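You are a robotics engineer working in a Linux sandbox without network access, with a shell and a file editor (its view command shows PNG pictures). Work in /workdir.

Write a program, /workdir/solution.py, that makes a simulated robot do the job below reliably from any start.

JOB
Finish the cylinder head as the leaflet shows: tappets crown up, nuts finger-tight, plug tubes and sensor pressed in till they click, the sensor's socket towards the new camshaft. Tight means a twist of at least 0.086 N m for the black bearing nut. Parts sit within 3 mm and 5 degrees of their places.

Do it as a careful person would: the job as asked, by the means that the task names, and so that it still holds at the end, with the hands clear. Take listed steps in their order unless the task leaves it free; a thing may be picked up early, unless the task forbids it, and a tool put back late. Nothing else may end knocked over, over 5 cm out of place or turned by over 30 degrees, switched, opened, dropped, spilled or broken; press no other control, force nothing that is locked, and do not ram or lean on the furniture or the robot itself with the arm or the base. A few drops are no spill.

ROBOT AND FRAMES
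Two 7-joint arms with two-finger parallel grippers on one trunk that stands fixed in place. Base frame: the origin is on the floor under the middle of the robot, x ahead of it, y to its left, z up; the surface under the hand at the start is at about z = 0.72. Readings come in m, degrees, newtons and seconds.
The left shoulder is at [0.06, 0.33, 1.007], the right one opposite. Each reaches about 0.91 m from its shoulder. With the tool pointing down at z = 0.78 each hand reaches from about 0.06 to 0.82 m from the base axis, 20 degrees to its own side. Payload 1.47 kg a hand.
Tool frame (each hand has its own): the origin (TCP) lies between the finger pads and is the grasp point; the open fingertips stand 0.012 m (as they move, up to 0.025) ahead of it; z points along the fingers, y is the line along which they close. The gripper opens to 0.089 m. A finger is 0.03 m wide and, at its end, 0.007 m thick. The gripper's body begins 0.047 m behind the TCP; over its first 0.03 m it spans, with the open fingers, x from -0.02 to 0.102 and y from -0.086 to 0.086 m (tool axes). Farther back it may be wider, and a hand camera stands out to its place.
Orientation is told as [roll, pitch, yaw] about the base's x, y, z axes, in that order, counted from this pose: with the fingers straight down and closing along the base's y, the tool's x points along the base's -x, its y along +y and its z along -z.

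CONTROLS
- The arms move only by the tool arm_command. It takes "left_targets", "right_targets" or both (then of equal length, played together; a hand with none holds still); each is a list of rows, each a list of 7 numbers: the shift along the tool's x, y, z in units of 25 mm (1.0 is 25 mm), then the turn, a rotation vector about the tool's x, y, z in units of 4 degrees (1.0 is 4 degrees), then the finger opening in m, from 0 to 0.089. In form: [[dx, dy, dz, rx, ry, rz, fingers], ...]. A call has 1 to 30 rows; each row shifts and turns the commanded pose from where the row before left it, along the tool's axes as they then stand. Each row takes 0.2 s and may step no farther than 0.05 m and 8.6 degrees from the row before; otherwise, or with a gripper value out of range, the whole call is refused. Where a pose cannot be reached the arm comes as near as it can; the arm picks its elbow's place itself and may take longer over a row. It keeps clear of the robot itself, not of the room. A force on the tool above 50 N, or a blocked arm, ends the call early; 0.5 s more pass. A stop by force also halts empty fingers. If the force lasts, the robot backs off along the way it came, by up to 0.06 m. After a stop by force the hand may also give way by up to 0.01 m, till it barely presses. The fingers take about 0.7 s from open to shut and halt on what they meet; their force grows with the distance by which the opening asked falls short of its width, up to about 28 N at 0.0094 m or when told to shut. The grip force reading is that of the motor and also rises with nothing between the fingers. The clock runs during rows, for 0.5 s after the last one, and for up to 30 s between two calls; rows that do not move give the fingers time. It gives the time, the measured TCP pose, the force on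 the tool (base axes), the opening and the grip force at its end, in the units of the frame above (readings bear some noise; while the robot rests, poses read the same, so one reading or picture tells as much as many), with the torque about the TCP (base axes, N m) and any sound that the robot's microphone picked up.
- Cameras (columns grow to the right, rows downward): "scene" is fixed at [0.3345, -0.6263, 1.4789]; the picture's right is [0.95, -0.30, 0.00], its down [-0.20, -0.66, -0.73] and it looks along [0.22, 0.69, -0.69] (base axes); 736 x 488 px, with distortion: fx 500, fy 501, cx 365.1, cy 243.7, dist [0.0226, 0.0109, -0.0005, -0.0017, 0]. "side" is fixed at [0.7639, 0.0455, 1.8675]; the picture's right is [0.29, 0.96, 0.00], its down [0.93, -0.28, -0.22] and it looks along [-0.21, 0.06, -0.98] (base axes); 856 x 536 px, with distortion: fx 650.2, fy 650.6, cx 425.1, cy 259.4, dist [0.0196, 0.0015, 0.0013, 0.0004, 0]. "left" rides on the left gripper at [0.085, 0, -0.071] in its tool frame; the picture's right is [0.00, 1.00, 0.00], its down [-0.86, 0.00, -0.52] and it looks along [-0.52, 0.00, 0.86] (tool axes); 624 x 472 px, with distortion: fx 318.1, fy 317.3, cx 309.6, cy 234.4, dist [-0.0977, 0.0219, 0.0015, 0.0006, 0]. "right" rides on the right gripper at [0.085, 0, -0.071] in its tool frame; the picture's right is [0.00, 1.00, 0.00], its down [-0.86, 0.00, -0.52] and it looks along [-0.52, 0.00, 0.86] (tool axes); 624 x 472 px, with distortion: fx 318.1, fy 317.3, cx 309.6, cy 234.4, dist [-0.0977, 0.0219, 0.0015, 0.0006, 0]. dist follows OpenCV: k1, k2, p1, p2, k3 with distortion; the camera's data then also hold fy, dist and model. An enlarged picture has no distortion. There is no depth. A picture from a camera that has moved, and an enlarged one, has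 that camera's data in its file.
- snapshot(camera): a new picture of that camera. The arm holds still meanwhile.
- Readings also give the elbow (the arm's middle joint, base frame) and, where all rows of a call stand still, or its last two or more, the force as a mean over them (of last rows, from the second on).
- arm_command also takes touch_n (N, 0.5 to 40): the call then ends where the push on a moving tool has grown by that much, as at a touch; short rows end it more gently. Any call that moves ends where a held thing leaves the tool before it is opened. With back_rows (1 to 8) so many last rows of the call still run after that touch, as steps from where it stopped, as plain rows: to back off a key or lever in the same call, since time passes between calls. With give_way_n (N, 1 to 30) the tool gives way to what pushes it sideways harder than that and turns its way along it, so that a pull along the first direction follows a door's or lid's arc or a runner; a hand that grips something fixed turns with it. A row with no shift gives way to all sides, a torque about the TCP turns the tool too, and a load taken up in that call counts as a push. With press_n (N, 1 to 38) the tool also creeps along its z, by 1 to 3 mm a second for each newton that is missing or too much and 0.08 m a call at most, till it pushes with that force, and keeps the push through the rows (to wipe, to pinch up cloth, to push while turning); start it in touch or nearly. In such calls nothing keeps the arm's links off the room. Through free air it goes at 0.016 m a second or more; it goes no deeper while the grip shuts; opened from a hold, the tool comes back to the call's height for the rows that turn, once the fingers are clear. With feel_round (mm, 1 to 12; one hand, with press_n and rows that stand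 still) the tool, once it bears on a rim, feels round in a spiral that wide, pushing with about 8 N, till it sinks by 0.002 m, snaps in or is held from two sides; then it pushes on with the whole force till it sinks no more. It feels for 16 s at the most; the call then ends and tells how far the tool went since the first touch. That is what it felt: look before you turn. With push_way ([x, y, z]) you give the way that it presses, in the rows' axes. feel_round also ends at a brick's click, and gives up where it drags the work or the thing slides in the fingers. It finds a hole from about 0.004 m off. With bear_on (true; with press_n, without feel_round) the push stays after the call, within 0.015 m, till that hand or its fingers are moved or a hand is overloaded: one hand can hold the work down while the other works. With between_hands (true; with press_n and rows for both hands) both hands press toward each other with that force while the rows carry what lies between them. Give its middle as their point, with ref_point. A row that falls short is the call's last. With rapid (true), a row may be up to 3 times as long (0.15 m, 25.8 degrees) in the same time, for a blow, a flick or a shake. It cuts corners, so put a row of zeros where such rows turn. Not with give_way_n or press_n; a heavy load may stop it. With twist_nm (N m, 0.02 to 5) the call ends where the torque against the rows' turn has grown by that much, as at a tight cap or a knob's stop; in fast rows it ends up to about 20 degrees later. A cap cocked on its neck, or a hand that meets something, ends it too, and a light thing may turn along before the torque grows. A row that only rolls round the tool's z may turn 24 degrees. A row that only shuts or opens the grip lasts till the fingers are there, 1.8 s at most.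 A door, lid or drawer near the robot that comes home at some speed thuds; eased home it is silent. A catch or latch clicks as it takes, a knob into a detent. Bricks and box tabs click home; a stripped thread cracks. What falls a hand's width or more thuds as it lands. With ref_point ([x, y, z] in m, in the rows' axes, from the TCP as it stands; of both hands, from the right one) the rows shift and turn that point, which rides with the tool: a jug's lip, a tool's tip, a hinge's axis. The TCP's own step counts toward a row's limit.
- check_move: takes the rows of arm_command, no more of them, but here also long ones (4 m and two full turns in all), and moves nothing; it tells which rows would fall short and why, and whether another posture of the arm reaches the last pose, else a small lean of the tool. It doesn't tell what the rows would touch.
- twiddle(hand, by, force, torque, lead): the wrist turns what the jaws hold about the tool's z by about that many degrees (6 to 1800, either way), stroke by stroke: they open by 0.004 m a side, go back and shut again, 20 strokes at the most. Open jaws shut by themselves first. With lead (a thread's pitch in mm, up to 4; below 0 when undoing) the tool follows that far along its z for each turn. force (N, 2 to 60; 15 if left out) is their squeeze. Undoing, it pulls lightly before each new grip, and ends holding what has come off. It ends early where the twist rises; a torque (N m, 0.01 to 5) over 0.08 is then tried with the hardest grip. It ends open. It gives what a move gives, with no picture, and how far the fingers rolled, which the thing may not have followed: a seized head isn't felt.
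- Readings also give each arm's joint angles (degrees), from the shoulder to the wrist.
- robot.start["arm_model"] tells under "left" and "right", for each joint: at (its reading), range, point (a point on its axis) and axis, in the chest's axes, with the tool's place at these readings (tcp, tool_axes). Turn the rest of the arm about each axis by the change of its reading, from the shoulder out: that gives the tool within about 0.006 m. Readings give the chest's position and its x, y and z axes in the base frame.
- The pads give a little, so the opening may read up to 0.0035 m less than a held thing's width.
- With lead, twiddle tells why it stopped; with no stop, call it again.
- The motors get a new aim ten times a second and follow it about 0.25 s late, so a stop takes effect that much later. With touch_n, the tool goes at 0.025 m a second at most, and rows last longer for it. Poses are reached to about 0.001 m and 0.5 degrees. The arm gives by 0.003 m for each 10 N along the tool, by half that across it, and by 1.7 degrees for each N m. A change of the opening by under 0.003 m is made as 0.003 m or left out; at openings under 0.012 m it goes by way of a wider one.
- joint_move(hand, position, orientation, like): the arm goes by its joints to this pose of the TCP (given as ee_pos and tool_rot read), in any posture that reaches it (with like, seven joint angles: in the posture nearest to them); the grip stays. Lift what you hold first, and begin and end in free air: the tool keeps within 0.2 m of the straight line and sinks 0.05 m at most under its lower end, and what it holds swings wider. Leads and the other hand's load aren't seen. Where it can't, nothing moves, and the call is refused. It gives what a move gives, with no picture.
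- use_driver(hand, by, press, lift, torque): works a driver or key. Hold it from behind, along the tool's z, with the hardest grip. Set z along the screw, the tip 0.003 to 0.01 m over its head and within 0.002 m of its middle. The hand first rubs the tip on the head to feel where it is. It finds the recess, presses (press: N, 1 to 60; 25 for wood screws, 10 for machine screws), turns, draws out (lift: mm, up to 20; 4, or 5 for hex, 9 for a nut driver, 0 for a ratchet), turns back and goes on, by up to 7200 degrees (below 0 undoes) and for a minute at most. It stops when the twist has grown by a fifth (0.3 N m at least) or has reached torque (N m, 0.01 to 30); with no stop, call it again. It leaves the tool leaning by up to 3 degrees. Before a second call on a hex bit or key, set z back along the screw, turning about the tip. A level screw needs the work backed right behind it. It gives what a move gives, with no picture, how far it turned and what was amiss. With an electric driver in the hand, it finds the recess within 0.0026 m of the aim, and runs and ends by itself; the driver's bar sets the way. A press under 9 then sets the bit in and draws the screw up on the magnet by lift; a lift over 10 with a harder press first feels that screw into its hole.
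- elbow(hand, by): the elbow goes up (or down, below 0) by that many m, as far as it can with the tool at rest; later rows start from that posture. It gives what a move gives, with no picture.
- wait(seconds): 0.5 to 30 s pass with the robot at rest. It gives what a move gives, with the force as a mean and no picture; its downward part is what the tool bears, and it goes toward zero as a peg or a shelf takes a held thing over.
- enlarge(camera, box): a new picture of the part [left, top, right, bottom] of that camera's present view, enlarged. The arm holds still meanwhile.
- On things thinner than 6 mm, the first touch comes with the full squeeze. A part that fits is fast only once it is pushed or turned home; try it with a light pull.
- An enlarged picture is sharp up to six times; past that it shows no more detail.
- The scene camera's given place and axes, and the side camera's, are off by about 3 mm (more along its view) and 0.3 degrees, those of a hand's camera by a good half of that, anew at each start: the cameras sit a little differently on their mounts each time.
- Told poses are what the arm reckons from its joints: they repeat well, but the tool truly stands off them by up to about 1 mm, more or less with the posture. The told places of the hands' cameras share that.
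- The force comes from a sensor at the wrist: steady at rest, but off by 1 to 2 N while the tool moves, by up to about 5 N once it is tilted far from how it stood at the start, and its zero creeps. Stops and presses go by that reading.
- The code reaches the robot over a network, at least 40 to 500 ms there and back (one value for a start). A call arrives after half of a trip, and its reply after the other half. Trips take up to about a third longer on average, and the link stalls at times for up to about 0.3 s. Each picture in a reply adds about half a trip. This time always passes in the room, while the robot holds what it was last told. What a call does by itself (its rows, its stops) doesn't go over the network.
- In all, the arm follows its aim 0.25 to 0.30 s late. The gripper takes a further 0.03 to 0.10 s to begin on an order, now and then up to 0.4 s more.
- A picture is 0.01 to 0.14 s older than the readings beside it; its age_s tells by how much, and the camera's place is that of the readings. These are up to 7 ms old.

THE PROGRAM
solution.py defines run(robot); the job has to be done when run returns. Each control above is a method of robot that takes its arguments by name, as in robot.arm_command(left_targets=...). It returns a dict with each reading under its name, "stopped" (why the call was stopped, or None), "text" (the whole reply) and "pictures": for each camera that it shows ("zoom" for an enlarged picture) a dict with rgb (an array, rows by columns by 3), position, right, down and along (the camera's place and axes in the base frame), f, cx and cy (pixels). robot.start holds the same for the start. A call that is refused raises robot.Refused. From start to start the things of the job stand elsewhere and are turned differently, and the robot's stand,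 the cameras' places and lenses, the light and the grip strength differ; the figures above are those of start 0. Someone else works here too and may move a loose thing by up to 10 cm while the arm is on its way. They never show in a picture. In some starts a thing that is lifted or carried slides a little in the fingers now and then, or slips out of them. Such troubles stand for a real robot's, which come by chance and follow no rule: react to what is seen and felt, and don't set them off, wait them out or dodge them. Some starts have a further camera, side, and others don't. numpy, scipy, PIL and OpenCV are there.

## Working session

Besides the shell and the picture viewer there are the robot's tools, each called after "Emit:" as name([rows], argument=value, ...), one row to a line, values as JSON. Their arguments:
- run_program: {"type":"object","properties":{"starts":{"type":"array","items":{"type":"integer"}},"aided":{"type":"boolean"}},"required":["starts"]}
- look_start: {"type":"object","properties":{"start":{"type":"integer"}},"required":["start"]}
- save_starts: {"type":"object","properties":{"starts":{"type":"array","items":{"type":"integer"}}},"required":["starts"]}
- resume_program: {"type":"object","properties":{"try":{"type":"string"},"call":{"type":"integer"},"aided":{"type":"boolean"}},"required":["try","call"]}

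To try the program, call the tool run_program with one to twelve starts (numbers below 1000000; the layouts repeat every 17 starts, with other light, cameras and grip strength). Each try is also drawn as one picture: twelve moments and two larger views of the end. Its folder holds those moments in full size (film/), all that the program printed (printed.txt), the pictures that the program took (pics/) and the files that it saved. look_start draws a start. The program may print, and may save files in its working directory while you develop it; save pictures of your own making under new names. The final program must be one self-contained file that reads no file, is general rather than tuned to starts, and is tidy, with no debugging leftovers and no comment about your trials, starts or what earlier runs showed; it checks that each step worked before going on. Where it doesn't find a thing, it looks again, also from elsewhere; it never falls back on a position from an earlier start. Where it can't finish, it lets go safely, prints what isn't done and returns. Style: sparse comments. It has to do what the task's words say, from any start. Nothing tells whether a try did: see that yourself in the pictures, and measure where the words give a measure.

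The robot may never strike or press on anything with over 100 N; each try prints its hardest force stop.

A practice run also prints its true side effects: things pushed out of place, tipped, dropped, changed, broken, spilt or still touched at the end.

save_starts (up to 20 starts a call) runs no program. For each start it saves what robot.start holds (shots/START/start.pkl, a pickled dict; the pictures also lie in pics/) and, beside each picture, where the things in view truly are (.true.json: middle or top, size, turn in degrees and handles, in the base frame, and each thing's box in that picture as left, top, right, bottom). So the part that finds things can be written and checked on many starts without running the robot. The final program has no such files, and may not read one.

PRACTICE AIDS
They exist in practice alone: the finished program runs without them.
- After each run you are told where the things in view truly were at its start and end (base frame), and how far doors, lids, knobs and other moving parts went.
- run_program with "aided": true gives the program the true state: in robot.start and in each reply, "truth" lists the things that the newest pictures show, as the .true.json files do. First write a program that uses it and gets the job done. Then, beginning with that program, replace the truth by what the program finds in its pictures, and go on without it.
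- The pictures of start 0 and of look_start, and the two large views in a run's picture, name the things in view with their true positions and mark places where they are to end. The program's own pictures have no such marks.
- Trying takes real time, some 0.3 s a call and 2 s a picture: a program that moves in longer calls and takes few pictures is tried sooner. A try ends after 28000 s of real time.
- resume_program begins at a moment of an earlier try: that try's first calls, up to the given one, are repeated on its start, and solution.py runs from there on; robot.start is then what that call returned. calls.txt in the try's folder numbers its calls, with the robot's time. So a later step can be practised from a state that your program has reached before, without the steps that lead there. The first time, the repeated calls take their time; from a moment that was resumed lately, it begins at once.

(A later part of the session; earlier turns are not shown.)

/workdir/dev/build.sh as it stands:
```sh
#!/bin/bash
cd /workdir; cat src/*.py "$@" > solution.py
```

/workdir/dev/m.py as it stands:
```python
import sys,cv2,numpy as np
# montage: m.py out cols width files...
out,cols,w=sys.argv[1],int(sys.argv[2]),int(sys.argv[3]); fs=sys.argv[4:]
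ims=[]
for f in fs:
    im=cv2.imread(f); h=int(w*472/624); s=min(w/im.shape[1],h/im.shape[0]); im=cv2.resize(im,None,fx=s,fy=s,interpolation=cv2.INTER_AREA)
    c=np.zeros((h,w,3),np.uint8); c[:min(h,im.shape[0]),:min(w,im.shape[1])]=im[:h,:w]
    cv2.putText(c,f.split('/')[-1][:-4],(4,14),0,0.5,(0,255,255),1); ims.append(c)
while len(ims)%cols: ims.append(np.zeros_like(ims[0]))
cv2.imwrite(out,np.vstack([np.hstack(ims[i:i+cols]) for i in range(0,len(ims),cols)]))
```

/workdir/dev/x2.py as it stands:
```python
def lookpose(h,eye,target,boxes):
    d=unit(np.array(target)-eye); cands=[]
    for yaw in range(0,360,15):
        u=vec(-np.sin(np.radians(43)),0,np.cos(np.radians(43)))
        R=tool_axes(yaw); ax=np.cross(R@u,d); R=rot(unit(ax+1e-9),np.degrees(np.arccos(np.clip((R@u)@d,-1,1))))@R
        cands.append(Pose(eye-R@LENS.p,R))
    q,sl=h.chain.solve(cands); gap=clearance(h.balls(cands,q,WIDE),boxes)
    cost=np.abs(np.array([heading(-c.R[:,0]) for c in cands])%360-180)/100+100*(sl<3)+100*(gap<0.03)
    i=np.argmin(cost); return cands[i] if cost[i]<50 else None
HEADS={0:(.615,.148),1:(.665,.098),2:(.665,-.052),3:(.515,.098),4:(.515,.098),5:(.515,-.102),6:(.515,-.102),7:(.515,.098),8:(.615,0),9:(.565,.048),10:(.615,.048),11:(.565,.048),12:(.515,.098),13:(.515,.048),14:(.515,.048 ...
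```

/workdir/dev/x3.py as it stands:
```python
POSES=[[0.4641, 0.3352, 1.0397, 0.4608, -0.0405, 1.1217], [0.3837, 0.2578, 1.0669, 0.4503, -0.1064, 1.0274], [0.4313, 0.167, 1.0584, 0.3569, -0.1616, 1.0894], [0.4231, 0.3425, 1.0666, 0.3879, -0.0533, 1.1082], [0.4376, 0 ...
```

Emit:
run_program(starts=[2,6,13])

```text
start 2: the program ran to its end; ended at 41 s after 18 calls; force stops 0; side effects: none; picture: runs/009_start2/film.png
truly, at the start (base frame, m): bucket tappet middle [0.596, 0.249, 0.732], turned -104.0 degrees; bucket tappet middle [0.461, 0.203, 0.732], turned -53.0 degrees; bucket tappet middle [0.563, 0.195, 0.732], turned 166.0 degrees; bucket tappet middle [0.619, 0.341, 0.732], turned -136.0 degrees; bucket tappet middle [0.804, 0.302, 0.732], turned -17.0 degrees; bucket tappet middle [0.477, 0.118, 0.732], turned 0.0 degrees; inlet camshaft middle [0.809, -0.029, 0.74], turned 88.0 degrees; bearing cap middle [0.636, -0.293, 0.73], turned -154.0 degrees; bearing cap middle [0.526, -0.338, 0.73], turned 101.0 degrees; bearing cap middle [0.719, -0.449, 0.73], turned -142.0 degrees; black bearing nut middle [0.567, -0.388, 0.725], turned -13.0 degrees; black bearing nut middle [0.478, -0.204, 0.725], turned -14.0 degrees; plug tube middle [0.433, 0.093, 0.733], turned 133.0 degrees; black bearing nut middle [0.493, -0.436, 0.725], turned -80.0 degrees; black bearing nut middle [0.75, -0.386, 0.725], turned 150.0 degrees; plug tube middle [0.773, 0.175, 0.733], turned 54.0 degrees
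truly, at the end (base frame, m): bucket tappet middle [0.596, 0.249, 0.732], turned -104.0 degrees; bucket tappet middle [0.461, 0.203, 0.732], turned -53.0 degrees; bucket tappet middle [0.563, 0.195, 0.732], turned 166.0 degrees; bucket tappet middle [0.619, 0.341, 0.732], turned -136.0 degrees; bucket tappet middle [0.804, 0.302, 0.732], turned -17.0 degrees; bucket tappet middle [0.477, 0.118, 0.732], turned 0.0 degrees; inlet camshaft middle [0.809, -0.029, 0.74], turned 88.0 degrees; bearing cap middle [0.636, -0.293, 0.73], turned -154.0 degrees; bearing cap middle [0.526, -0.338, 0.73], turned 101.0 degrees; bearing cap middle [0.719, -0.449, 0.73], turned -142.0 degrees; black bearing nut middle [0.567, -0.388, 0.725], turned -13.0 degrees; black bearing nut middle [0.478, -0.204, 0.725], turned -14.0 degrees; plug tube middle [0.433, 0.093, 0.733], turned 133.0 degrees; black bearing nut middle [0.493, -0.436, 0.725], turned -80.0 degrees; black bearing nut middle [0.75, -0.386, 0.725], turned 150.0 degrees; plug tube middle [0.773, 0.175, 0.733], turned 54.0 degrees

start 6: the program ran to its end; ended at 36 s after 18 calls; force stops 0; side effects: none; picture: runs/009_start6/film.png
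truly, at the start (base frame, m): bucket tappet middle [0.736, 0.058, 0.732], turned -99.0 degrees; bucket tappet middle [0.468, 0.122, 0.732], turned 23.0 degrees; bucket tappet middle [0.774, 0.005, 0.732], turned 28.0 degrees; bucket tappet middle [0.538, 0.186, 0.732], turned -138.0 degrees; bucket tappet middle [0.391, 0.357, 0.732], turned 96.0 degrees; bucket tappet middle [0.606, 0.264, 0.732], turned -79.0 degrees; inlet camshaft middle [0.287, 0.008, 0.74], turned 87.0 degrees; bearing cap middle [0.47, -0.346, 0.73], turned -88.0 degrees; bearing cap middle [0.607, -0.329, 0.73], turned 10.0 degrees; bearing cap middle [0.603, -0.47, 0.73], turned -62.0 degrees; black bearing nut middle [0.382, -0.201, 0.725], turned 173.0 degrees; black bearing nut middle [0.543, -0.526, 0.725], turned 2.0 degrees; plug tube middle [0.639, -0.066, 0.733], turned -119.0 degrees; black bearing nut middle [0.504, -0.503, 0.725], turned 153.0 degrees; black bearing nut middle [0.513, -0.409, 0.725], turned 0.0 degrees; plug tube middle [0.369, 0.12, 0.733], turned 32.0 degrees
truly, at the end (base frame, m): bucket tappet middle [0.736, 0.058, 0.732], turned -99.0 degrees; bucket tappet middle [0.468, 0.122, 0.732], turned 23.0 degrees; bucket tappet middle [0.774, 0.005, 0.732], turned 28.0 degrees; bucket tappet middle [0.538, 0.186, 0.732], turned -138.0 degrees; bucket tappet middle [0.391, 0.357, 0.732], turned 96.0 degrees; bucket tappet middle [0.606, 0.264, 0.732], turned -79.0 degrees; inlet camshaft middle [0.287, 0.008, 0.74], turned 87.0 degrees; bearing cap middle [0.47, -0.346, 0.73], turned -88.0 degrees; bearing cap middle [0.607, -0.329, 0.73], turned 10.0 degrees; bearing cap middle [0.603, -0.47, 0.73], turned -62.0 degrees; black bearing nut middle [0.382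, -0.201, 0.725], turned 173.0 degrees; black bearing nut middle [0.543, -0.526, 0.725], turned 2.0 degrees; plug tube middle [0.639, -0.066, 0.733], turned -119.0 degrees; black bearing nut middle [0.504, -0.503, 0.725], turned 153.0 degrees; black bearing nut middle [0.513, -0.409, 0.725], turned 0.0 degrees; plug tube middle [0.369, 0.12, 0.733], turned 32.0 degrees

start 13: the program ran to its end; ended at 35 s after 18 calls; force stops 0; side effects: none; picture: runs/009_start13/film.png
truly, at the start (base frame, m): bucket tappet middle [0.546, 0.366, 0.732], turned -134.0 degrees; bucket tappet middle [0.477, 0.311, 0.732], turned -134.0 degrees; bucket tappet middle [0.631, 0.446, 0.732], turned -34.0 degrees; bucket tappet middle [0.56, 0.439, 0.732], turned -40.0 degrees; bucket tappet middle [0.44, 0.228, 0.732], turned 24.0 degrees; bucket tappet middle [0.397, 0.451, 0.732], turned -113.0 degrees; inlet camshaft middle [0.327, 0.182, 0.749], turned -91.0 degrees; bearing cap middle [0.643, -0.154, 0.73], turned -9.0 degrees; bearing cap middle [0.617, -0.299, 0.73], turned -167.0 degrees; bearing cap middle [0.36, -0.317, 0.73], turned -69.0 degrees; black bearing nut middle [0.437, -0.287, 0.725], turned 70.0 degrees; black bearing nut middle [0.392, -0.38, 0.725], turned -139.0 degrees; plug tube middle [0.41, 0.351, 0.733], turned -77.0 degrees; black bearing nut middle [0.427, -0.495, 0.725], turned 23.0 degrees; black bearing nut middle [0.44, -0.331, 0.725], turned 6.0 degrees; plug tube middle [0.723, 0.189, 0.733], turned 4.0 degrees
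truly, at the end (base frame, m): bucket tappet middle [0.546, 0.366, 0.732], turned -134.0 degrees; bucket tappet middle [0.477, 0.311, 0.732], turned -134.0 degrees; bucket tappet middle [0.631, 0.446, 0.732], turned -34.0 degrees; bucket tappet middle [0.56, 0.439, 0.732], turned -40.0 degrees; bucket tappet middle [0.44, 0.228, 0.732], turned 24.0 degrees; bucket tappet middle [0.397, 0.451, 0.732], turned -113.0 degrees; inlet camshaft middle [0.327, 0.182, 0.749], turned -91.0 degrees; bearing cap middle [0.643, -0.154, 0.73], turned -9.0 degrees; bearing cap middle [0.617, -0.299, 0.73], turned -167.0 degrees; bearing cap middle [0.36, -0.317, 0.73], turned -69.0 degrees; black bearing nut middle [0.437, -0.287, 0.725], turned 70.0 degrees; black bearing nut middle [0.392, -0.38, 0.725], turned -139.0 degrees; plug tube middle [0.41, 0.351, 0.733], turned -77.0 degrees; black bearing nut middle [0.427, -0.495, 0.725], turned 23.0 degrees; black bearing nut middle [0.44, -0.331, 0.725], turned 6.0 degrees; plug tube middle [0.723, 0.189, 0.733], turned 4.0 degrees
```

```bash
cd /workdir; python3 dev/m.py v/a.png 7 283 $(for d in $(ls -d runs/*|tail -3); do ls $d/pics/*zoom.png; done)
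```

```text
(no output)
```

View /workdir/v/a.png

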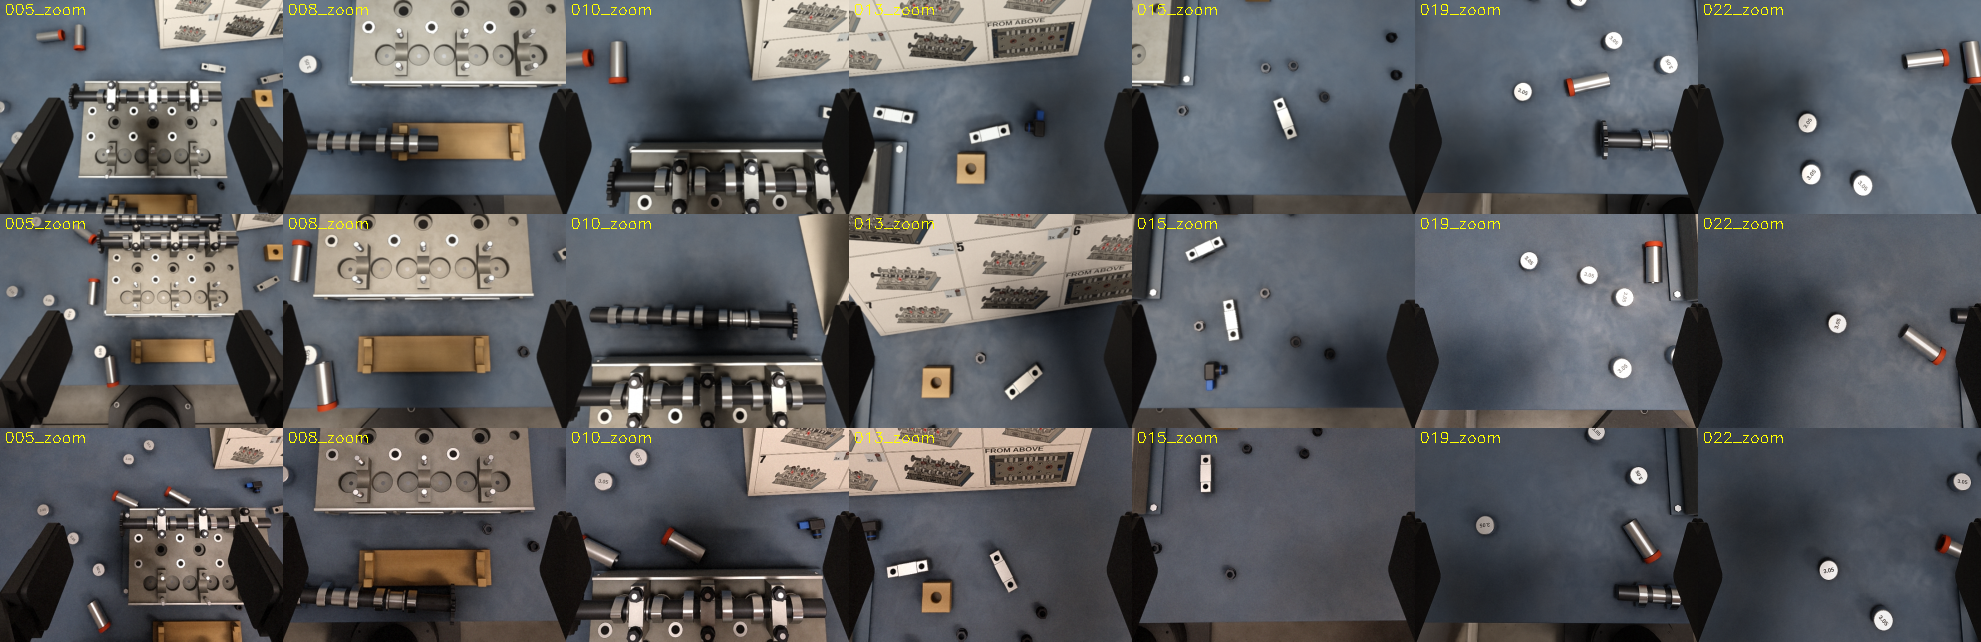

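```bash
cd /workdir
sed -i 's/np.radians(43)/np.radians(17)/g' dev/x2.py; dev/build.sh dev/x2.py dev/x3.py dev/x4.py
```

```text
(no output)
```

Emit:
run_program(starts=[19,23,30,20,26,33])

```text
start 19: the program ran to its end; ended at 37 s after 18 calls; force stops 0; side effects: none; picture: runs/010_start19/film.png
truly, at the start (base frame, m): bucket tappet middle [0.596, 0.249, 0.732], turned -104.0 degrees; bucket tappet middle [0.461, 0.203, 0.732], turned -53.0 degrees; bucket tappet middle [0.563, 0.195, 0.732], turned 166.0 degrees; bucket tappet middle [0.619, 0.341, 0.732], turned -136.0 degrees; bucket tappet middle [0.804, 0.302, 0.732], turned -17.0 degrees; bucket tappet middle [0.477, 0.118, 0.732], turned 0.0 degrees; inlet camshaft middle [0.809, -0.03, 0.74], turned 88.0 degrees; bearing cap middle [0.636, -0.293, 0.73], turned -154.0 degrees; bearing cap middle [0.526, -0.338, 0.73], turned 101.0 degrees; bearing cap middle [0.719, -0.449, 0.73], turned -142.0 degrees; black bearing nut middle [0.567, -0.389, 0.725], turned -13.0 degrees; black bearing nut middle [0.478, -0.204, 0.725], turned -14.0 degrees; plug tube middle [0.433, 0.093, 0.733], turned 133.0 degrees; black bearing nut middle [0.493, -0.436, 0.725], turned -80.0 degrees; black bearing nut middle [0.75, -0.386, 0.725], turned 150.0 degrees; plug tube middle [0.773, 0.174, 0.733], turned 54.0 degrees
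truly, at the end (base frame, m): bucket tappet middle [0.596, 0.249, 0.732], turned -104.0 degrees; bucket tappet middle [0.461, 0.203, 0.732], turned -53.0 degrees; bucket tappet middle [0.563, 0.195, 0.732], turned 166.0 degrees; bucket tappet middle [0.619, 0.341, 0.732], turned -136.0 degrees; bucket tappet middle [0.804, 0.302, 0.732], turned -17.0 degrees; bucket tappet middle [0.477, 0.118, 0.732], turned 0.0 degrees; inlet camshaft middle [0.809, -0.03, 0.74], turned 88.0 degrees; bearing cap middle [0.636, -0.293, 0.73], turned -154.0 degrees; bearing cap middle [0.526, -0.338, 0.73], turned 101.0 degrees; bearing cap middle [0.719, -0.449, 0.73], turned -142.0 degrees; black bearing nut middle [0.567, -0.389, 0.725], turned -13.0 degrees; black bearing nut middle [0.478, -0.204, 0.725], turned -14.0 degrees; plug tube middle [0.433, 0.093, 0.733], turned 133.0 degrees; black bearing nut middle [0.493, -0.436, 0.725], turned -80.0 degrees; black bearing nut middle [0.75, -0.386, 0.725], turned 150.0 degrees; plug tube middle [0.773, 0.174, 0.733], turned 54.0 degrees

start 23: the program ran to its end; ended at 40 s after 18 calls; force stops 0; side effects: none; picture: runs/010_start23/film.png
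truly, at the start (base frame, m): bucket tappet middle [0.736, 0.058, 0.732], turned -99.0 degrees; bucket tappet middle [0.468, 0.122, 0.732], turned 23.0 degrees; bucket tappet middle [0.774, 0.005, 0.732], turned 28.0 degrees; bucket tappet middle [0.538, 0.186, 0.732], turned -138.0 degrees; bucket tappet middle [0.391, 0.357, 0.732], turned 96.0 degrees; bucket tappet middle [0.606, 0.264, 0.732], turned -79.0 degrees; inlet camshaft middle [0.287, 0.008, 0.74], turned 87.0 degrees; bearing cap middle [0.47, -0.346, 0.73], turned -88.0 degrees; bearing cap middle [0.607, -0.329, 0.73], turned 10.0 degrees; bearing cap middle [0.603, -0.47, 0.73], turned -62.0 degrees; black bearing nut middle [0.382, -0.201, 0.725], turned 173.0 degrees; black bearing nut middle [0.543, -0.526, 0.725], turned 2.0 degrees; plug tube middle [0.639, -0.066, 0.733], turned -119.0 degrees; black bearing nut middle [0.504, -0.503, 0.725], turned 153.0 degrees; black bearing nut middle [0.513, -0.409, 0.725], turned 0.0 degrees; plug tube middle [0.369, 0.12, 0.733], turned 32.0 degrees
truly, at the end (base frame, m): bucket tappet middle [0.736, 0.058, 0.732], turned -99.0 degrees; bucket tappet middle [0.468, 0.122, 0.732], turned 23.0 degrees; bucket tappet middle [0.774, 0.005, 0.732], turned 28.0 degrees; bucket tappet middle [0.538, 0.186, 0.732], turned -138.0 degrees; bucket tappet middle [0.391, 0.357, 0.732], turned 96.0 degrees; bucket tappet middle [0.606, 0.264, 0.732], turned -79.0 degrees; inlet camshaft middle [0.287, 0.008, 0.74], turned 87.0 degrees; bearing cap middle [0.47, -0.346, 0.73], turned -88.0 degrees; bearing cap middle [0.607, -0.329, 0.73], turned 10.0 degrees; bearing cap middle [0.603, -0.47, 0.73], turned -62.0 degrees; black bearing nut middle [0.382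, -0.201, 0.725], turned 173.0 degrees; black bearing nut middle [0.543, -0.526, 0.725], turned 2.0 degrees; plug tube middle [0.639, -0.066, 0.733], turned -119.0 degrees; black bearing nut middle [0.504, -0.503, 0.725], turned 153.0 degrees; black bearing nut middle [0.513, -0.409, 0.725], turned 0.0 degrees; plug tube middle [0.369, 0.12, 0.733], turned 32.0 degrees

start 30: the program ran to its end; ended at 36 s after 18 calls; force stops 0; side effects: none; picture: runs/010_start30/film.png
truly, at the start (base frame, m): bucket tappet middle [0.546, 0.366, 0.732], turned -134.0 degrees; bucket tappet middle [0.477, 0.311, 0.732], turned -134.0 degrees; bucket tappet middle [0.631, 0.446, 0.732], turned -34.0 degrees; bucket tappet middle [0.56, 0.439, 0.732], turned -40.0 degrees; bucket tappet middle [0.44, 0.228, 0.732], turned 24.0 degrees; bucket tappet middle [0.397, 0.451, 0.732], turned -113.0 degrees; inlet camshaft middle [0.327, 0.182, 0.749], turned -91.0 degrees; bearing cap middle [0.643, -0.154, 0.73], turned -9.0 degrees; bearing cap middle [0.617, -0.299, 0.73], turned -167.0 degrees; bearing cap middle [0.36, -0.317, 0.73], turned -69.0 degrees; black bearing nut middle [0.436, -0.287, 0.725], turned 70.0 degrees; black bearing nut middle [0.392, -0.38, 0.725], turned -139.0 degrees; plug tube middle [0.41, 0.351, 0.733], turned -78.0 degrees; black bearing nut middle [0.426, -0.495, 0.725], turned 23.0 degrees; black bearing nut middle [0.44, -0.331, 0.725], turned 6.0 degrees; plug tube middle [0.723, 0.189, 0.733], turned 4.0 degrees
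truly, at the end (base frame, m): bucket tappet middle [0.546, 0.366, 0.732], turned -134.0 degrees; bucket tappet middle [0.477, 0.311, 0.732], turned -134.0 degrees; bucket tappet middle [0.631, 0.446, 0.732], turned -34.0 degrees; bucket tappet middle [0.56, 0.439, 0.732], turned -40.0 degrees; bucket tappet middle [0.44, 0.228, 0.732], turned 24.0 degrees; bucket tappet middle [0.397, 0.451, 0.732], turned -113.0 degrees; inlet camshaft middle [0.327, 0.182, 0.749], turned -91.0 degrees; bearing cap middle [0.643, -0.154, 0.73], turned -9.0 degrees; bearing cap middle [0.617, -0.299, 0.73], turned -167.0 degrees; bearing cap middle [0.36, -0.317, 0.73], turned -69.0 degrees; black bearing nut middle [0.436, -0.287, 0.725], turned 70.0 degrees; black bearing nut middle [0.392, -0.38, 0.725], turned -139.0 degrees; plug tube middle [0.41, 0.351, 0.733], turned -78.0 degrees; black bearing nut middle [0.426, -0.495, 0.725], turned 23.0 degrees; black bearing nut middle [0.44, -0.331, 0.725], turned 6.0 degrees; plug tube middle [0.723, 0.189, 0.733], turned 4.0 degrees

start 20: the program ran to its end; ended at 42 s after 18 calls; force stops 0; side effects: none; picture: runs/010_start20/film.png
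truly, at the start (base frame, m): bucket tappet middle [0.604, 0.324, 0.732], turned -109.0 degrees; bucket tappet middle [0.514, 0.571, 0.732], turned 118.0 degrees; bucket tappet middle [0.505, 0.411, 0.732], turned 59.0 degrees; bucket tappet middle [0.411, 0.35, 0.732], turned -45.0 degrees; bucket tappet middle [0.492, 0.499, 0.732], turned 167.0 degrees; bucket tappet middle [0.308, 0.383, 0.732], turned 32.0 degrees; inlet camshaft middle [0.327, 0.111, 0.75], turned -90.0 degrees; bearing cap middle [0.512, -0.3, 0.73], turned -174.0 degrees; bearing cap middle [0.563, -0.118, 0.73], turned -160.0 degrees; bearing cap middle [0.655, 0.034, 0.73], turned 50.0 degrees; black bearing nut middle [0.665, -0.273, 0.725], turned -51.0 degrees; black bearing nut middle [0.59, -0.236, 0.725], turned 136.0 degrees; plug tube middle [0.775, 0.389, 0.733], turned 154.0 degrees; black bearing nut middle [0.376, -0.12, 0.725], turned -102.0 degrees; black bearing nut middle [0.352, -0.157, 0.725], turned 87.0 degrees; plug tube middle [0.631, 0.413, 0.733], turned 128.0 degrees
truly, at the end (base frame, m): bucket tappet middle [0.604, 0.324, 0.732], turned -109.0 degrees; bucket tappet middle [0.514, 0.571, 0.732], turned 118.0 degrees; bucket tappet middle [0.505, 0.411, 0.732], turned 59.0 degrees; bucket tappet middle [0.411, 0.35, 0.732], turned -45.0 degrees; bucket tappet middle [0.492, 0.499, 0.732], turned 167.0 degrees; bucket tappet middle [0.308, 0.383, 0.732], turned 32.0 degrees; inlet camshaft middle [0.327, 0.111, 0.75], turned -90.0 degrees; bearing cap middle [0.512, -0.3, 0.73], turned -174.0 degrees; bearing cap middle [0.563, -0.118, 0.73], turned -160.0 degrees; bearing cap middle [0.655, 0.034, 0.73], turned 50.0 degrees; black bearing nut middle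 [0.665, -0.273, 0.725], turned -51.0 degrees; black bearing nut middle [0.59, -0.236, 0.725], turned 136.0 degrees; plug tube middle [0.775, 0.389, 0.733], turned 154.0 degrees; black bearing nut middle [0.376, -0.12, 0.725], turned -102.0 degrees; black bearing nut middle [0.352, -0.157, 0.725], turned 87.0 degrees; plug tube middle [0.631, 0.413, 0.733], turned 128.0 degrees

start 26: the program ran to its end; ended at 35 s after 18 calls; force stops 0; side effects: none; picture: runs/010_start26/film.png
truly, at the start (base frame, m): bucket tappet middle [0.318, 0.13, 0.732], turned 180.0 degrees; bucket tappet middle [0.72, 0.146, 0.732], turned 86.0 degrees; bucket tappet middle [0.441, 0.045, 0.732], turned -176.0 degrees; bucket tappet middle [0.517, 0.364, 0.732], turned -24.0 degrees; bucket tappet middle [0.772, 0.342, 0.732], turned -131.0 degrees; bucket tappet middle [0.658, 0.34, 0.732], turned 126.0 degrees; inlet camshaft middle [0.377, 0.061, 0.75], turned -90.0 degrees; bearing cap middle [0.428, -0.443, 0.73], turned 126.0 degrees; bearing cap middle [0.526, -0.233, 0.73], turned 72.0 degrees; bearing cap middle [0.429, -0.282, 0.73], turned 20.0 degrees; black bearing nut middle [0.565, -0.284, 0.725], turned -62.0 degrees; black bearing nut middle [0.587, -0.167, 0.725], turned 73.0 degrees; plug tube middle [0.822, 0.138, 0.733], turned 54.0 degrees; black bearing nut middle [0.479, -0.351, 0.725], turned -150.0 degrees; black bearing nut middle [0.38, -0.264, 0.725], turned -165.0 degrees; plug tube middle [0.474, 0.286, 0.733], turned 2.0 degrees
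truly, at the end (base frame, m): bucket tappet middle [0.318, 0.13, 0.732], turned 180.0 degrees; bucket tappet middle [0.72, 0.146, 0.732], turned 86.0 degrees; bucket tappet middle [0.441, 0.045, 0.732], turned -176.0 degrees; bucket tappet middle [0.517, 0.364, 0.732], turned -24.0 degrees; bucket tappet middle [0.772, 0.342, 0.732], turned -131.0 degrees; bucket tappet middle [0.658, 0.34, 0.732], turned 126.0 degrees; inlet camshaft middle [0.377, 0.061, 0.75], turned -90.0 degrees; bearing cap middle [0.428, -0.443, 0.73], turned 126.0 degrees; bearing cap middle [0.526, -0.233, 0.73], turned 72.0 degrees; bearing cap middle [0.429, -0.282, 0.73], turned 20.0 degrees; black bearing nut middle [0.565, -0.284, 0.725], turned -62.0 degrees; black bearing nut middle [0.587, -0.167, 0.725], turned 73.0 degrees; plug tube middle [0.822, 0.138, 0.733], turned 54.0 degrees; black bearing nut middle [0.479, -0.351, 0.725], turned -150.0 degrees; black bearing nut middle [0.38, -0.264, 0.725], turned -165.0 degrees; plug tube middle [0.474, 0.286, 0.733], turned 2.0 degrees

start 33: the program ran to its end; ended at 35 s after 18 calls; force stops 0; side effects: none; picture: runs/010_start33/film.png
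truly, at the start (base frame, m): bucket tappet middle [0.613, 0.345, 0.732], turned -109.0 degrees; bucket tappet middle [0.268, 0.147, 0.732], turned 61.0 degrees; bucket tappet middle [0.394, 0.264, 0.732], turned -36.0 degrees; bucket tappet middle [0.645, 0.262, 0.732], turned -78.0 degrees; bucket tappet middle [0.71, 0.436, 0.732], turned 75.0 degrees; bucket tappet middle [0.573, 0.441, 0.732], turned -158.0 degrees; inlet camshaft middle [0.327, 0.061, 0.75], turned -90.0 degrees; bearing cap middle [0.627, -0.292, 0.73], turned -59.0 degrees; bearing cap middle [0.658, -0.143, 0.73], turned -33.0 degrees; bearing cap middle [0.579, -0.36, 0.73], turned -178.0 degrees; black bearing nut middle [0.37, -0.327, 0.725], turned -69.0 degrees; black bearing nut middle [0.324, -0.384, 0.725], turned -179.0 degrees; plug tube middle [0.314, 0.385, 0.733], turned -98.0 degrees; black bearing nut middle [0.486, -0.394, 0.725], turned -112.0 degrees; black bearing nut middle [0.477, -0.347, 0.725], turned -160.0 degrees; plug tube middle [0.408, 0.346, 0.733], turned 56.0 degrees
truly, at the end (base frame, m): bucket tappet middle [0.613, 0.345, 0.732], turned -109.0 degrees; bucket tappet middle [0.268, 0.147, 0.732], turned 61.0 degrees; bucket tappet middle [0.394, 0.264, 0.732], turned -36.0 degrees; bucket tappet middle [0.645, 0.262, 0.732], turned -78.0 degrees; bucket tappet middle [0.71, 0.436, 0.732], turned 75.0 degrees; bucket tappet middle [0.573, 0.441, 0.732], turned -158.0 degrees; inlet camshaft middle [0.327, 0.061, 0.75], turned -90.0 degrees; bearing cap middle [0.627, -0.292, 0.73], turned -59.0 degrees; bearing cap middle [0.658, -0.143, 0.73], turned -33.0 degrees; bearing cap middle [0.579, -0.36, 0.73], turned -178.0 degrees; black bearing nut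 middle [0.37, -0.327, 0.725], turned -69.0 degrees; black bearing nut middle [0.324, -0.384, 0.725], turned -179.0 degrees; plug tube middle [0.314, 0.385, 0.733], turned -98.0 degrees; black bearing nut middle [0.486, -0.394, 0.725], turned -112.0 degrees; black bearing nut middle [0.477, -0.347, 0.725], turned -160.0 degrees; plug tube middle [0.408, 0.346, 0.733], turned 56.0 degrees
```

```bash
cd /workdir && ls src dev && wc -l src/*.py
```

```text
dev:
base0.py
build.sh
cal006.npy
cal008.npy
cal1.py
cal2.py
g1.py
g2.py
g3.py
g4.py
g5.py
kin0.py
m.py
o1.py
t.py
x1.py
x2.py
x3.py
x4.py

src:
00_head.py
10_arm.py
20_room.py
30_view.py
   70 src/00_head.py
  160 src/10_arm.py
   69 src/20_room.py
   52 src/30_view.py
  351 total
```

```bash
cd /workdir && cat src/00_head.py src/10_arm.py
```

```text
"""Finishes the inlet side of the cylinder head: tappets, sensor, camshaft, caps, nuts, plug tubes."""
import itertools

import cv2
import numpy as np
from scipy.optimize import least_squares
from scipy.spatial.transform import Rotation

BENCH = 0.72
X, Y, Z = np.eye(3)
DOWN = np.diag([-1.0, 1.0, -1.0])
WIDE = 0.089


class Trouble(Exception):
    """A step did not work out."""


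def vec(*values):
    return np.array(values, float)


def unit(v):
    return v / np.linalg.norm(v, axis=-1, keepdims=True)


def rot(axis, degrees):
    return Rotation.from_rotvec(np.radians(degrees) * np.asarray(axis, float)).as_matrix()


def rotvec(matrix):
    return Rotation.from_matrix(matrix).as_rotvec()


def angle_between(a, b):
    return np.degrees(np.linalg.norm(rotvec(a.T @ b)))


def heading(v):
    return np.degrees(np.arctan2(v[1], v[0]))


class Pose:
    def __init__(self, p=(0, 0, 0), R=np.eye(3)):
        self.p, self.R = np.array(p, float), np.array(R, float)

    def __matmul__(self, other):
        if isinstance(other, Pose):
            return Pose(self.p + self.R @ other.p, self.R @ other.R)
        return self.p + np.asarray(other, float) @ self.R.T

    @property
    def inv(self):
        return Pose(-self.R.T @ self.p, self.R.T)

    def moved(self, shift):
        return Pose(self.p + shift, self.R)

    def nudged(self, x):
        """Shifted by x[:3] and turned by the rotation vector x[3:], both in its own axes."""
        return self @ Pose(x[:3], Rotation.from_rotvec(x[3:]).as_matrix())

    def towards(self, other, share):
        turn = Rotation.from_rotvec(share * rotvec(self.R.T @ other.R)).as_matrix()
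        return Pose(self.p + share * (other.p - self.p), self.R @ turn)


def tool_axes(yaw, lean=0.0):
    """Fingers down, turned by yaw, then leant about the closing line (above 0: tips towards the camera)."""
    return rot(Z, yaw) @ DOWN @ rot(Y, lean)


# ---------------------------------------------------------------- the arms

def tip_reach(opening):
    """How far the fingertips stand ahead of the TCP."""
    return np.sqrt(0.055 ** 2 - (0.0355 - (WIDE - opening) / 2) ** 2) - 0.0303


def hand_balls(opening):
    """The gripper, camera and wrist as balls (x, y, z, radius) in the tool frame; the pads come first."""
    h, t = opening / 2, tip_reach(opening)
    balls = [(x, s * (h + 0.0035), t - z, 0.0035) for z in (0.0035, 0.011, 0.019, 0.027, 0.035)
             for x in (-0.012, -0.006, 0, 0.006, 0.012) for s in (-1, 1)]
    for s in (-1, 1):
        balls += [(x, s * (h + 0.007), t - z, 0.0065) for x in (-0.006, 0.006) for z in (0.015, 0.025, 0.035)]
        balls += [(0, s * (h + y), t - z, 0.014) for y, z in ((0.01, 0.048), (0.025, 0.06), (0.04, 0.072))]
        balls += [(0, s * y, -z, r) for y, z, r in
                  ((0.01, 0.07, 0.024), (0.032, 0.07, 0.024), (0.024, 0.1, 0.034), (0.012, 0.14, 0.042))]
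    balls += [(0.091, 0, -0.078, 0.027), (0.06, 0, -0.108, 0.015), (-0.042, 0, -0.1, 0.026),
              (0, 0, -0.185, 0.055), (0, 0, -0.25, 0.055)]
    return np.array(balls)


class Chain:
    """Kinematics of one arm, for many poses at once."""

    def __init__(self, start, side):
        model = start["arm_model"][side]
        chest = Pose(start["chest position"], np.array(start["chest axes"]).T)
        self.at, self.range = np.radians(model["at"]), np.radians(model["range"])
        self.points = chest @ model["point"]
        self.axes = unit(np.array(model["axis"]) @ chest.R.T)
        self.tool = chest @ Pose(model["tcp"], np.array(model["tool_axes"]).T)
        self.shoulder = self.points[0]
        self.sign = np.sign(self.axes[0, 2])
        self.cross = np.array([np.cross(np.eye(3), a) for a in self.axes])

    def forward(self, q):
        R, t = np.tile(np.eye(3), (len(q), 1, 1)), np.zeros((len(q), 3))
        points, axes = [], []
        for point, axis, K, a in zip(self.points, self.axes, self.cross, (q - self.at).T[:, :, None, None]):
            points.append(R @ point + t)
            axes.append(R @ axis)
            R = R @ (np.eye(3) + np.sin(a) * K + (1 - np.cos(a)) * (K @ K))
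            t = points[-1] - R @ point
        return R @ self.tool.p + t, R @ self.tool.R, np.stack(points, 1), np.stack(axes, 1)

    def solve(self, poses, q=None):
        """Elbow-up joint angles for the poses, and the degrees that are left to the nearest limit."""
        p, R = np.array([a.p for a in poses]), np.array([a.R for a in poses])
        if q is None:
            bearing = np.arctan2(p[:, 1] - self.shoulder[1], p[:, 0] - self.shoulder[0])
            roll = bearing - np.arctan2(-R[:, 0, 1], R[:, 1, 1]) + np.pi
            q = np.tile([0, 0.2, 0, 1.8, 0, 1.2, 0], (len(p), 1))
            q[:, 0], q[:, 6] = self.sign * bearing, self.sign * roll
        free = [0, 1, 3, 4, 5, 6]
        q = np.array(q, float)
        q[:, 2] = 0
        for _ in range(18):
            tip, axes_now, points, axes = self.forward(q)
            miss = np.c_[p - tip, 0.3 * rotvec(R @ axes_now.transpose(0, 2, 1))]
            J = np.concatenate([np.cross(axes, tip[:, None] - points), 0.3 * axes], 2)[:, free]
            step = np.linalg.solve(J @ J.transpose(0, 2, 1) + 2e-4 * np.eye(6), J @ miss[..., None])[..., 0]
            q[:, free] += step * np.minimum(1, 0.5 / (np.abs(step).max(1, keepdims=True) + 1e-9))
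            q[:, 3] = np.maximum(q[:, 3], 0.45)
        q[:, 6] = (q[:, 6] + np.pi) % (2 * np.pi) - np.pi
        return q, np.where(np.linalg.norm(miss, axis=1) < 1e-3, self.slack(q), -99.0)

    def slack(self, q):
        limits = np.degrees(np.minimum(q - self.range[:, 0], self.range[:, 1] - q).min(1))
        stretched, flat_wrist = np.degrees(q[:, 3]) - 32, np.degrees(q[:, 5]) - 6
        return np.minimum.reduce([limits - 6, stretched, flat_wrist, 125 - np.abs(np.degrees(q[:, 4]))])

    def balls(self, q):
        """The upper arm, forearm and wrist as balls."""
        points = self.forward(q)[2]
        shoulder, elbow, wrist = points[:, 1], points[:, 3], points[:, 5]
        middles = [(shoulder + elbow) / 2] + [elbow + s * (wrist - elbow) for s in (0, 0.33, 0.67, 1)]
        return np.concatenate([np.stack(middles, 1), np.full((len(q), 5, 1), 0.075)], 2)


class Hand:
    def __init__(self, robot, side):
        self.robot, self.side = robot, side
        self.chain = Chain(robot.start, side)
        self.mount = np.zeros(6)
        self.opening = WIDE
        self.load = np.zeros((0, 4))
        self.read(robot.start)
        self.aim = self.pose

    def read(self, reply):
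        def get(name):
            return reply[f"{self.side}_{name}"]
        turn = Rotation.from_euler("xyz", get("tool_rot"), degrees=True).as_matrix()
        self.pose = Pose(get("ee_pos"), turn @ DOWN)
        self.q = np.radians(get("joint angles"))
        self.force, self.moment = np.array(get("ft_force")), np.array(get("moment"))
        self.width = get("gripper_width")
        self.stopped, self.text = reply["stopped"], reply["text"]

    def follow(self, poses, **options):
        """Plays the poses, one a row. False if the call was stopped."""
        for first in range(0, len(poses), 30):
            rows, begin = [], self.aim
            for pose in poses[first:first + 30]:
                step = self.aim.inv @ pose
                rows.append([*(step.p / 0.025).tolist(), *(np.degrees(rotvec(step.R)) / 4).tolist(),
                             float(self.opening)])
                self.aim = pose
            self.read(self.robot.arm_command(**{f"{self.side}_targets": rows}, **options))
            if self.stopped or options.keys() & {"press_n", "give_way_n"}:
                way = self.aim.p - begin.p
                if "touch_n" in options and np.linalg.norm(way) > 1e-4 and angle_between(begin.R, self.aim.R) < 1:
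                    self.aim = begin.towards(self.aim, (self.pose.p - begin.p) @ way / (way @ way))
                if np.linalg.norm(self.aim.p - self.pose.p) > 0.002 or "touch_n" not in options:
                    self.aim = self.pose
            if self.stopped:
                return False
        return True

    def line(self, goal, step=0.02, **options):
        n = max(1, np.linalg.norm(goal.p - self.aim.p) / step, angle_between(self.aim.R, goal.R) / 6)
        shares = np.linspace(0, 1, int(np.ceil(n)) + 1)[1:]
        return self.follow([self.aim.towards(goal, s) for s in shares], **options)

    def shift(self, by, step=0.02, **options):
        return self.line(self.aim.moved(by), step, **options)

    def settle(self, goal, within=0.0003):
        """Corrects the aim until the measured pose is the goal."""
        for gain in (1, 0.8, 0.7, 0.6, 0.5):
            miss, turn = goal.p - self.pose.p, rotvec(goal.R @ self.pose.R.T)
            if np.linalg.norm(miss) > 0.012:
                raise Trouble(f"the {self.side} arm does not get there")
            if np.linalg.norm(miss[:2]) < within and abs(miss[2]) < 2 * within and np.linalg.norm(turn) < 0.007:
                return
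            self.line(Pose(self.aim.p + gain * miss, Rotation.from_rotvec(gain * turn).as_matrix() @ self.aim.R))

    def fingers(self, opening):
        self.opening = opening
        self.follow([self.aim])

    def rest(self, rows=3, **options):
        return self.follow([self.aim] * rows, **options)

    def swing(self, pose, q):
        """Goes by the joints into the posture q."""
        angles = Rotation.from_matrix(pose.R @ DOWN).as_euler("xyz", degrees=True)
        self.read(self.robot.joint_move(hand=self.side, position=pose.p.tolist(), orientation=angles.tolist(),
                                        like=np.degrees(q).tolist()))
        self.aim = pose

    def balls(self, poses, q, opening, load=None):
        own = hand_balls(opening) if load is None else np.vstack([hand_balls(opening), load])
        p, R = np.array([a.p for a in poses]), np.array([a.R for a in poses])
        middles = p[:, None] + own[:, :3] @ R.transpose(0, 2, 1)
        radii = np.broadcast_to(own[:, 3:], (len(p), len(own), 1))
        return np.concatenate([np.concatenate([middles, radii], 2), self.chain.balls(q)], 1)
```

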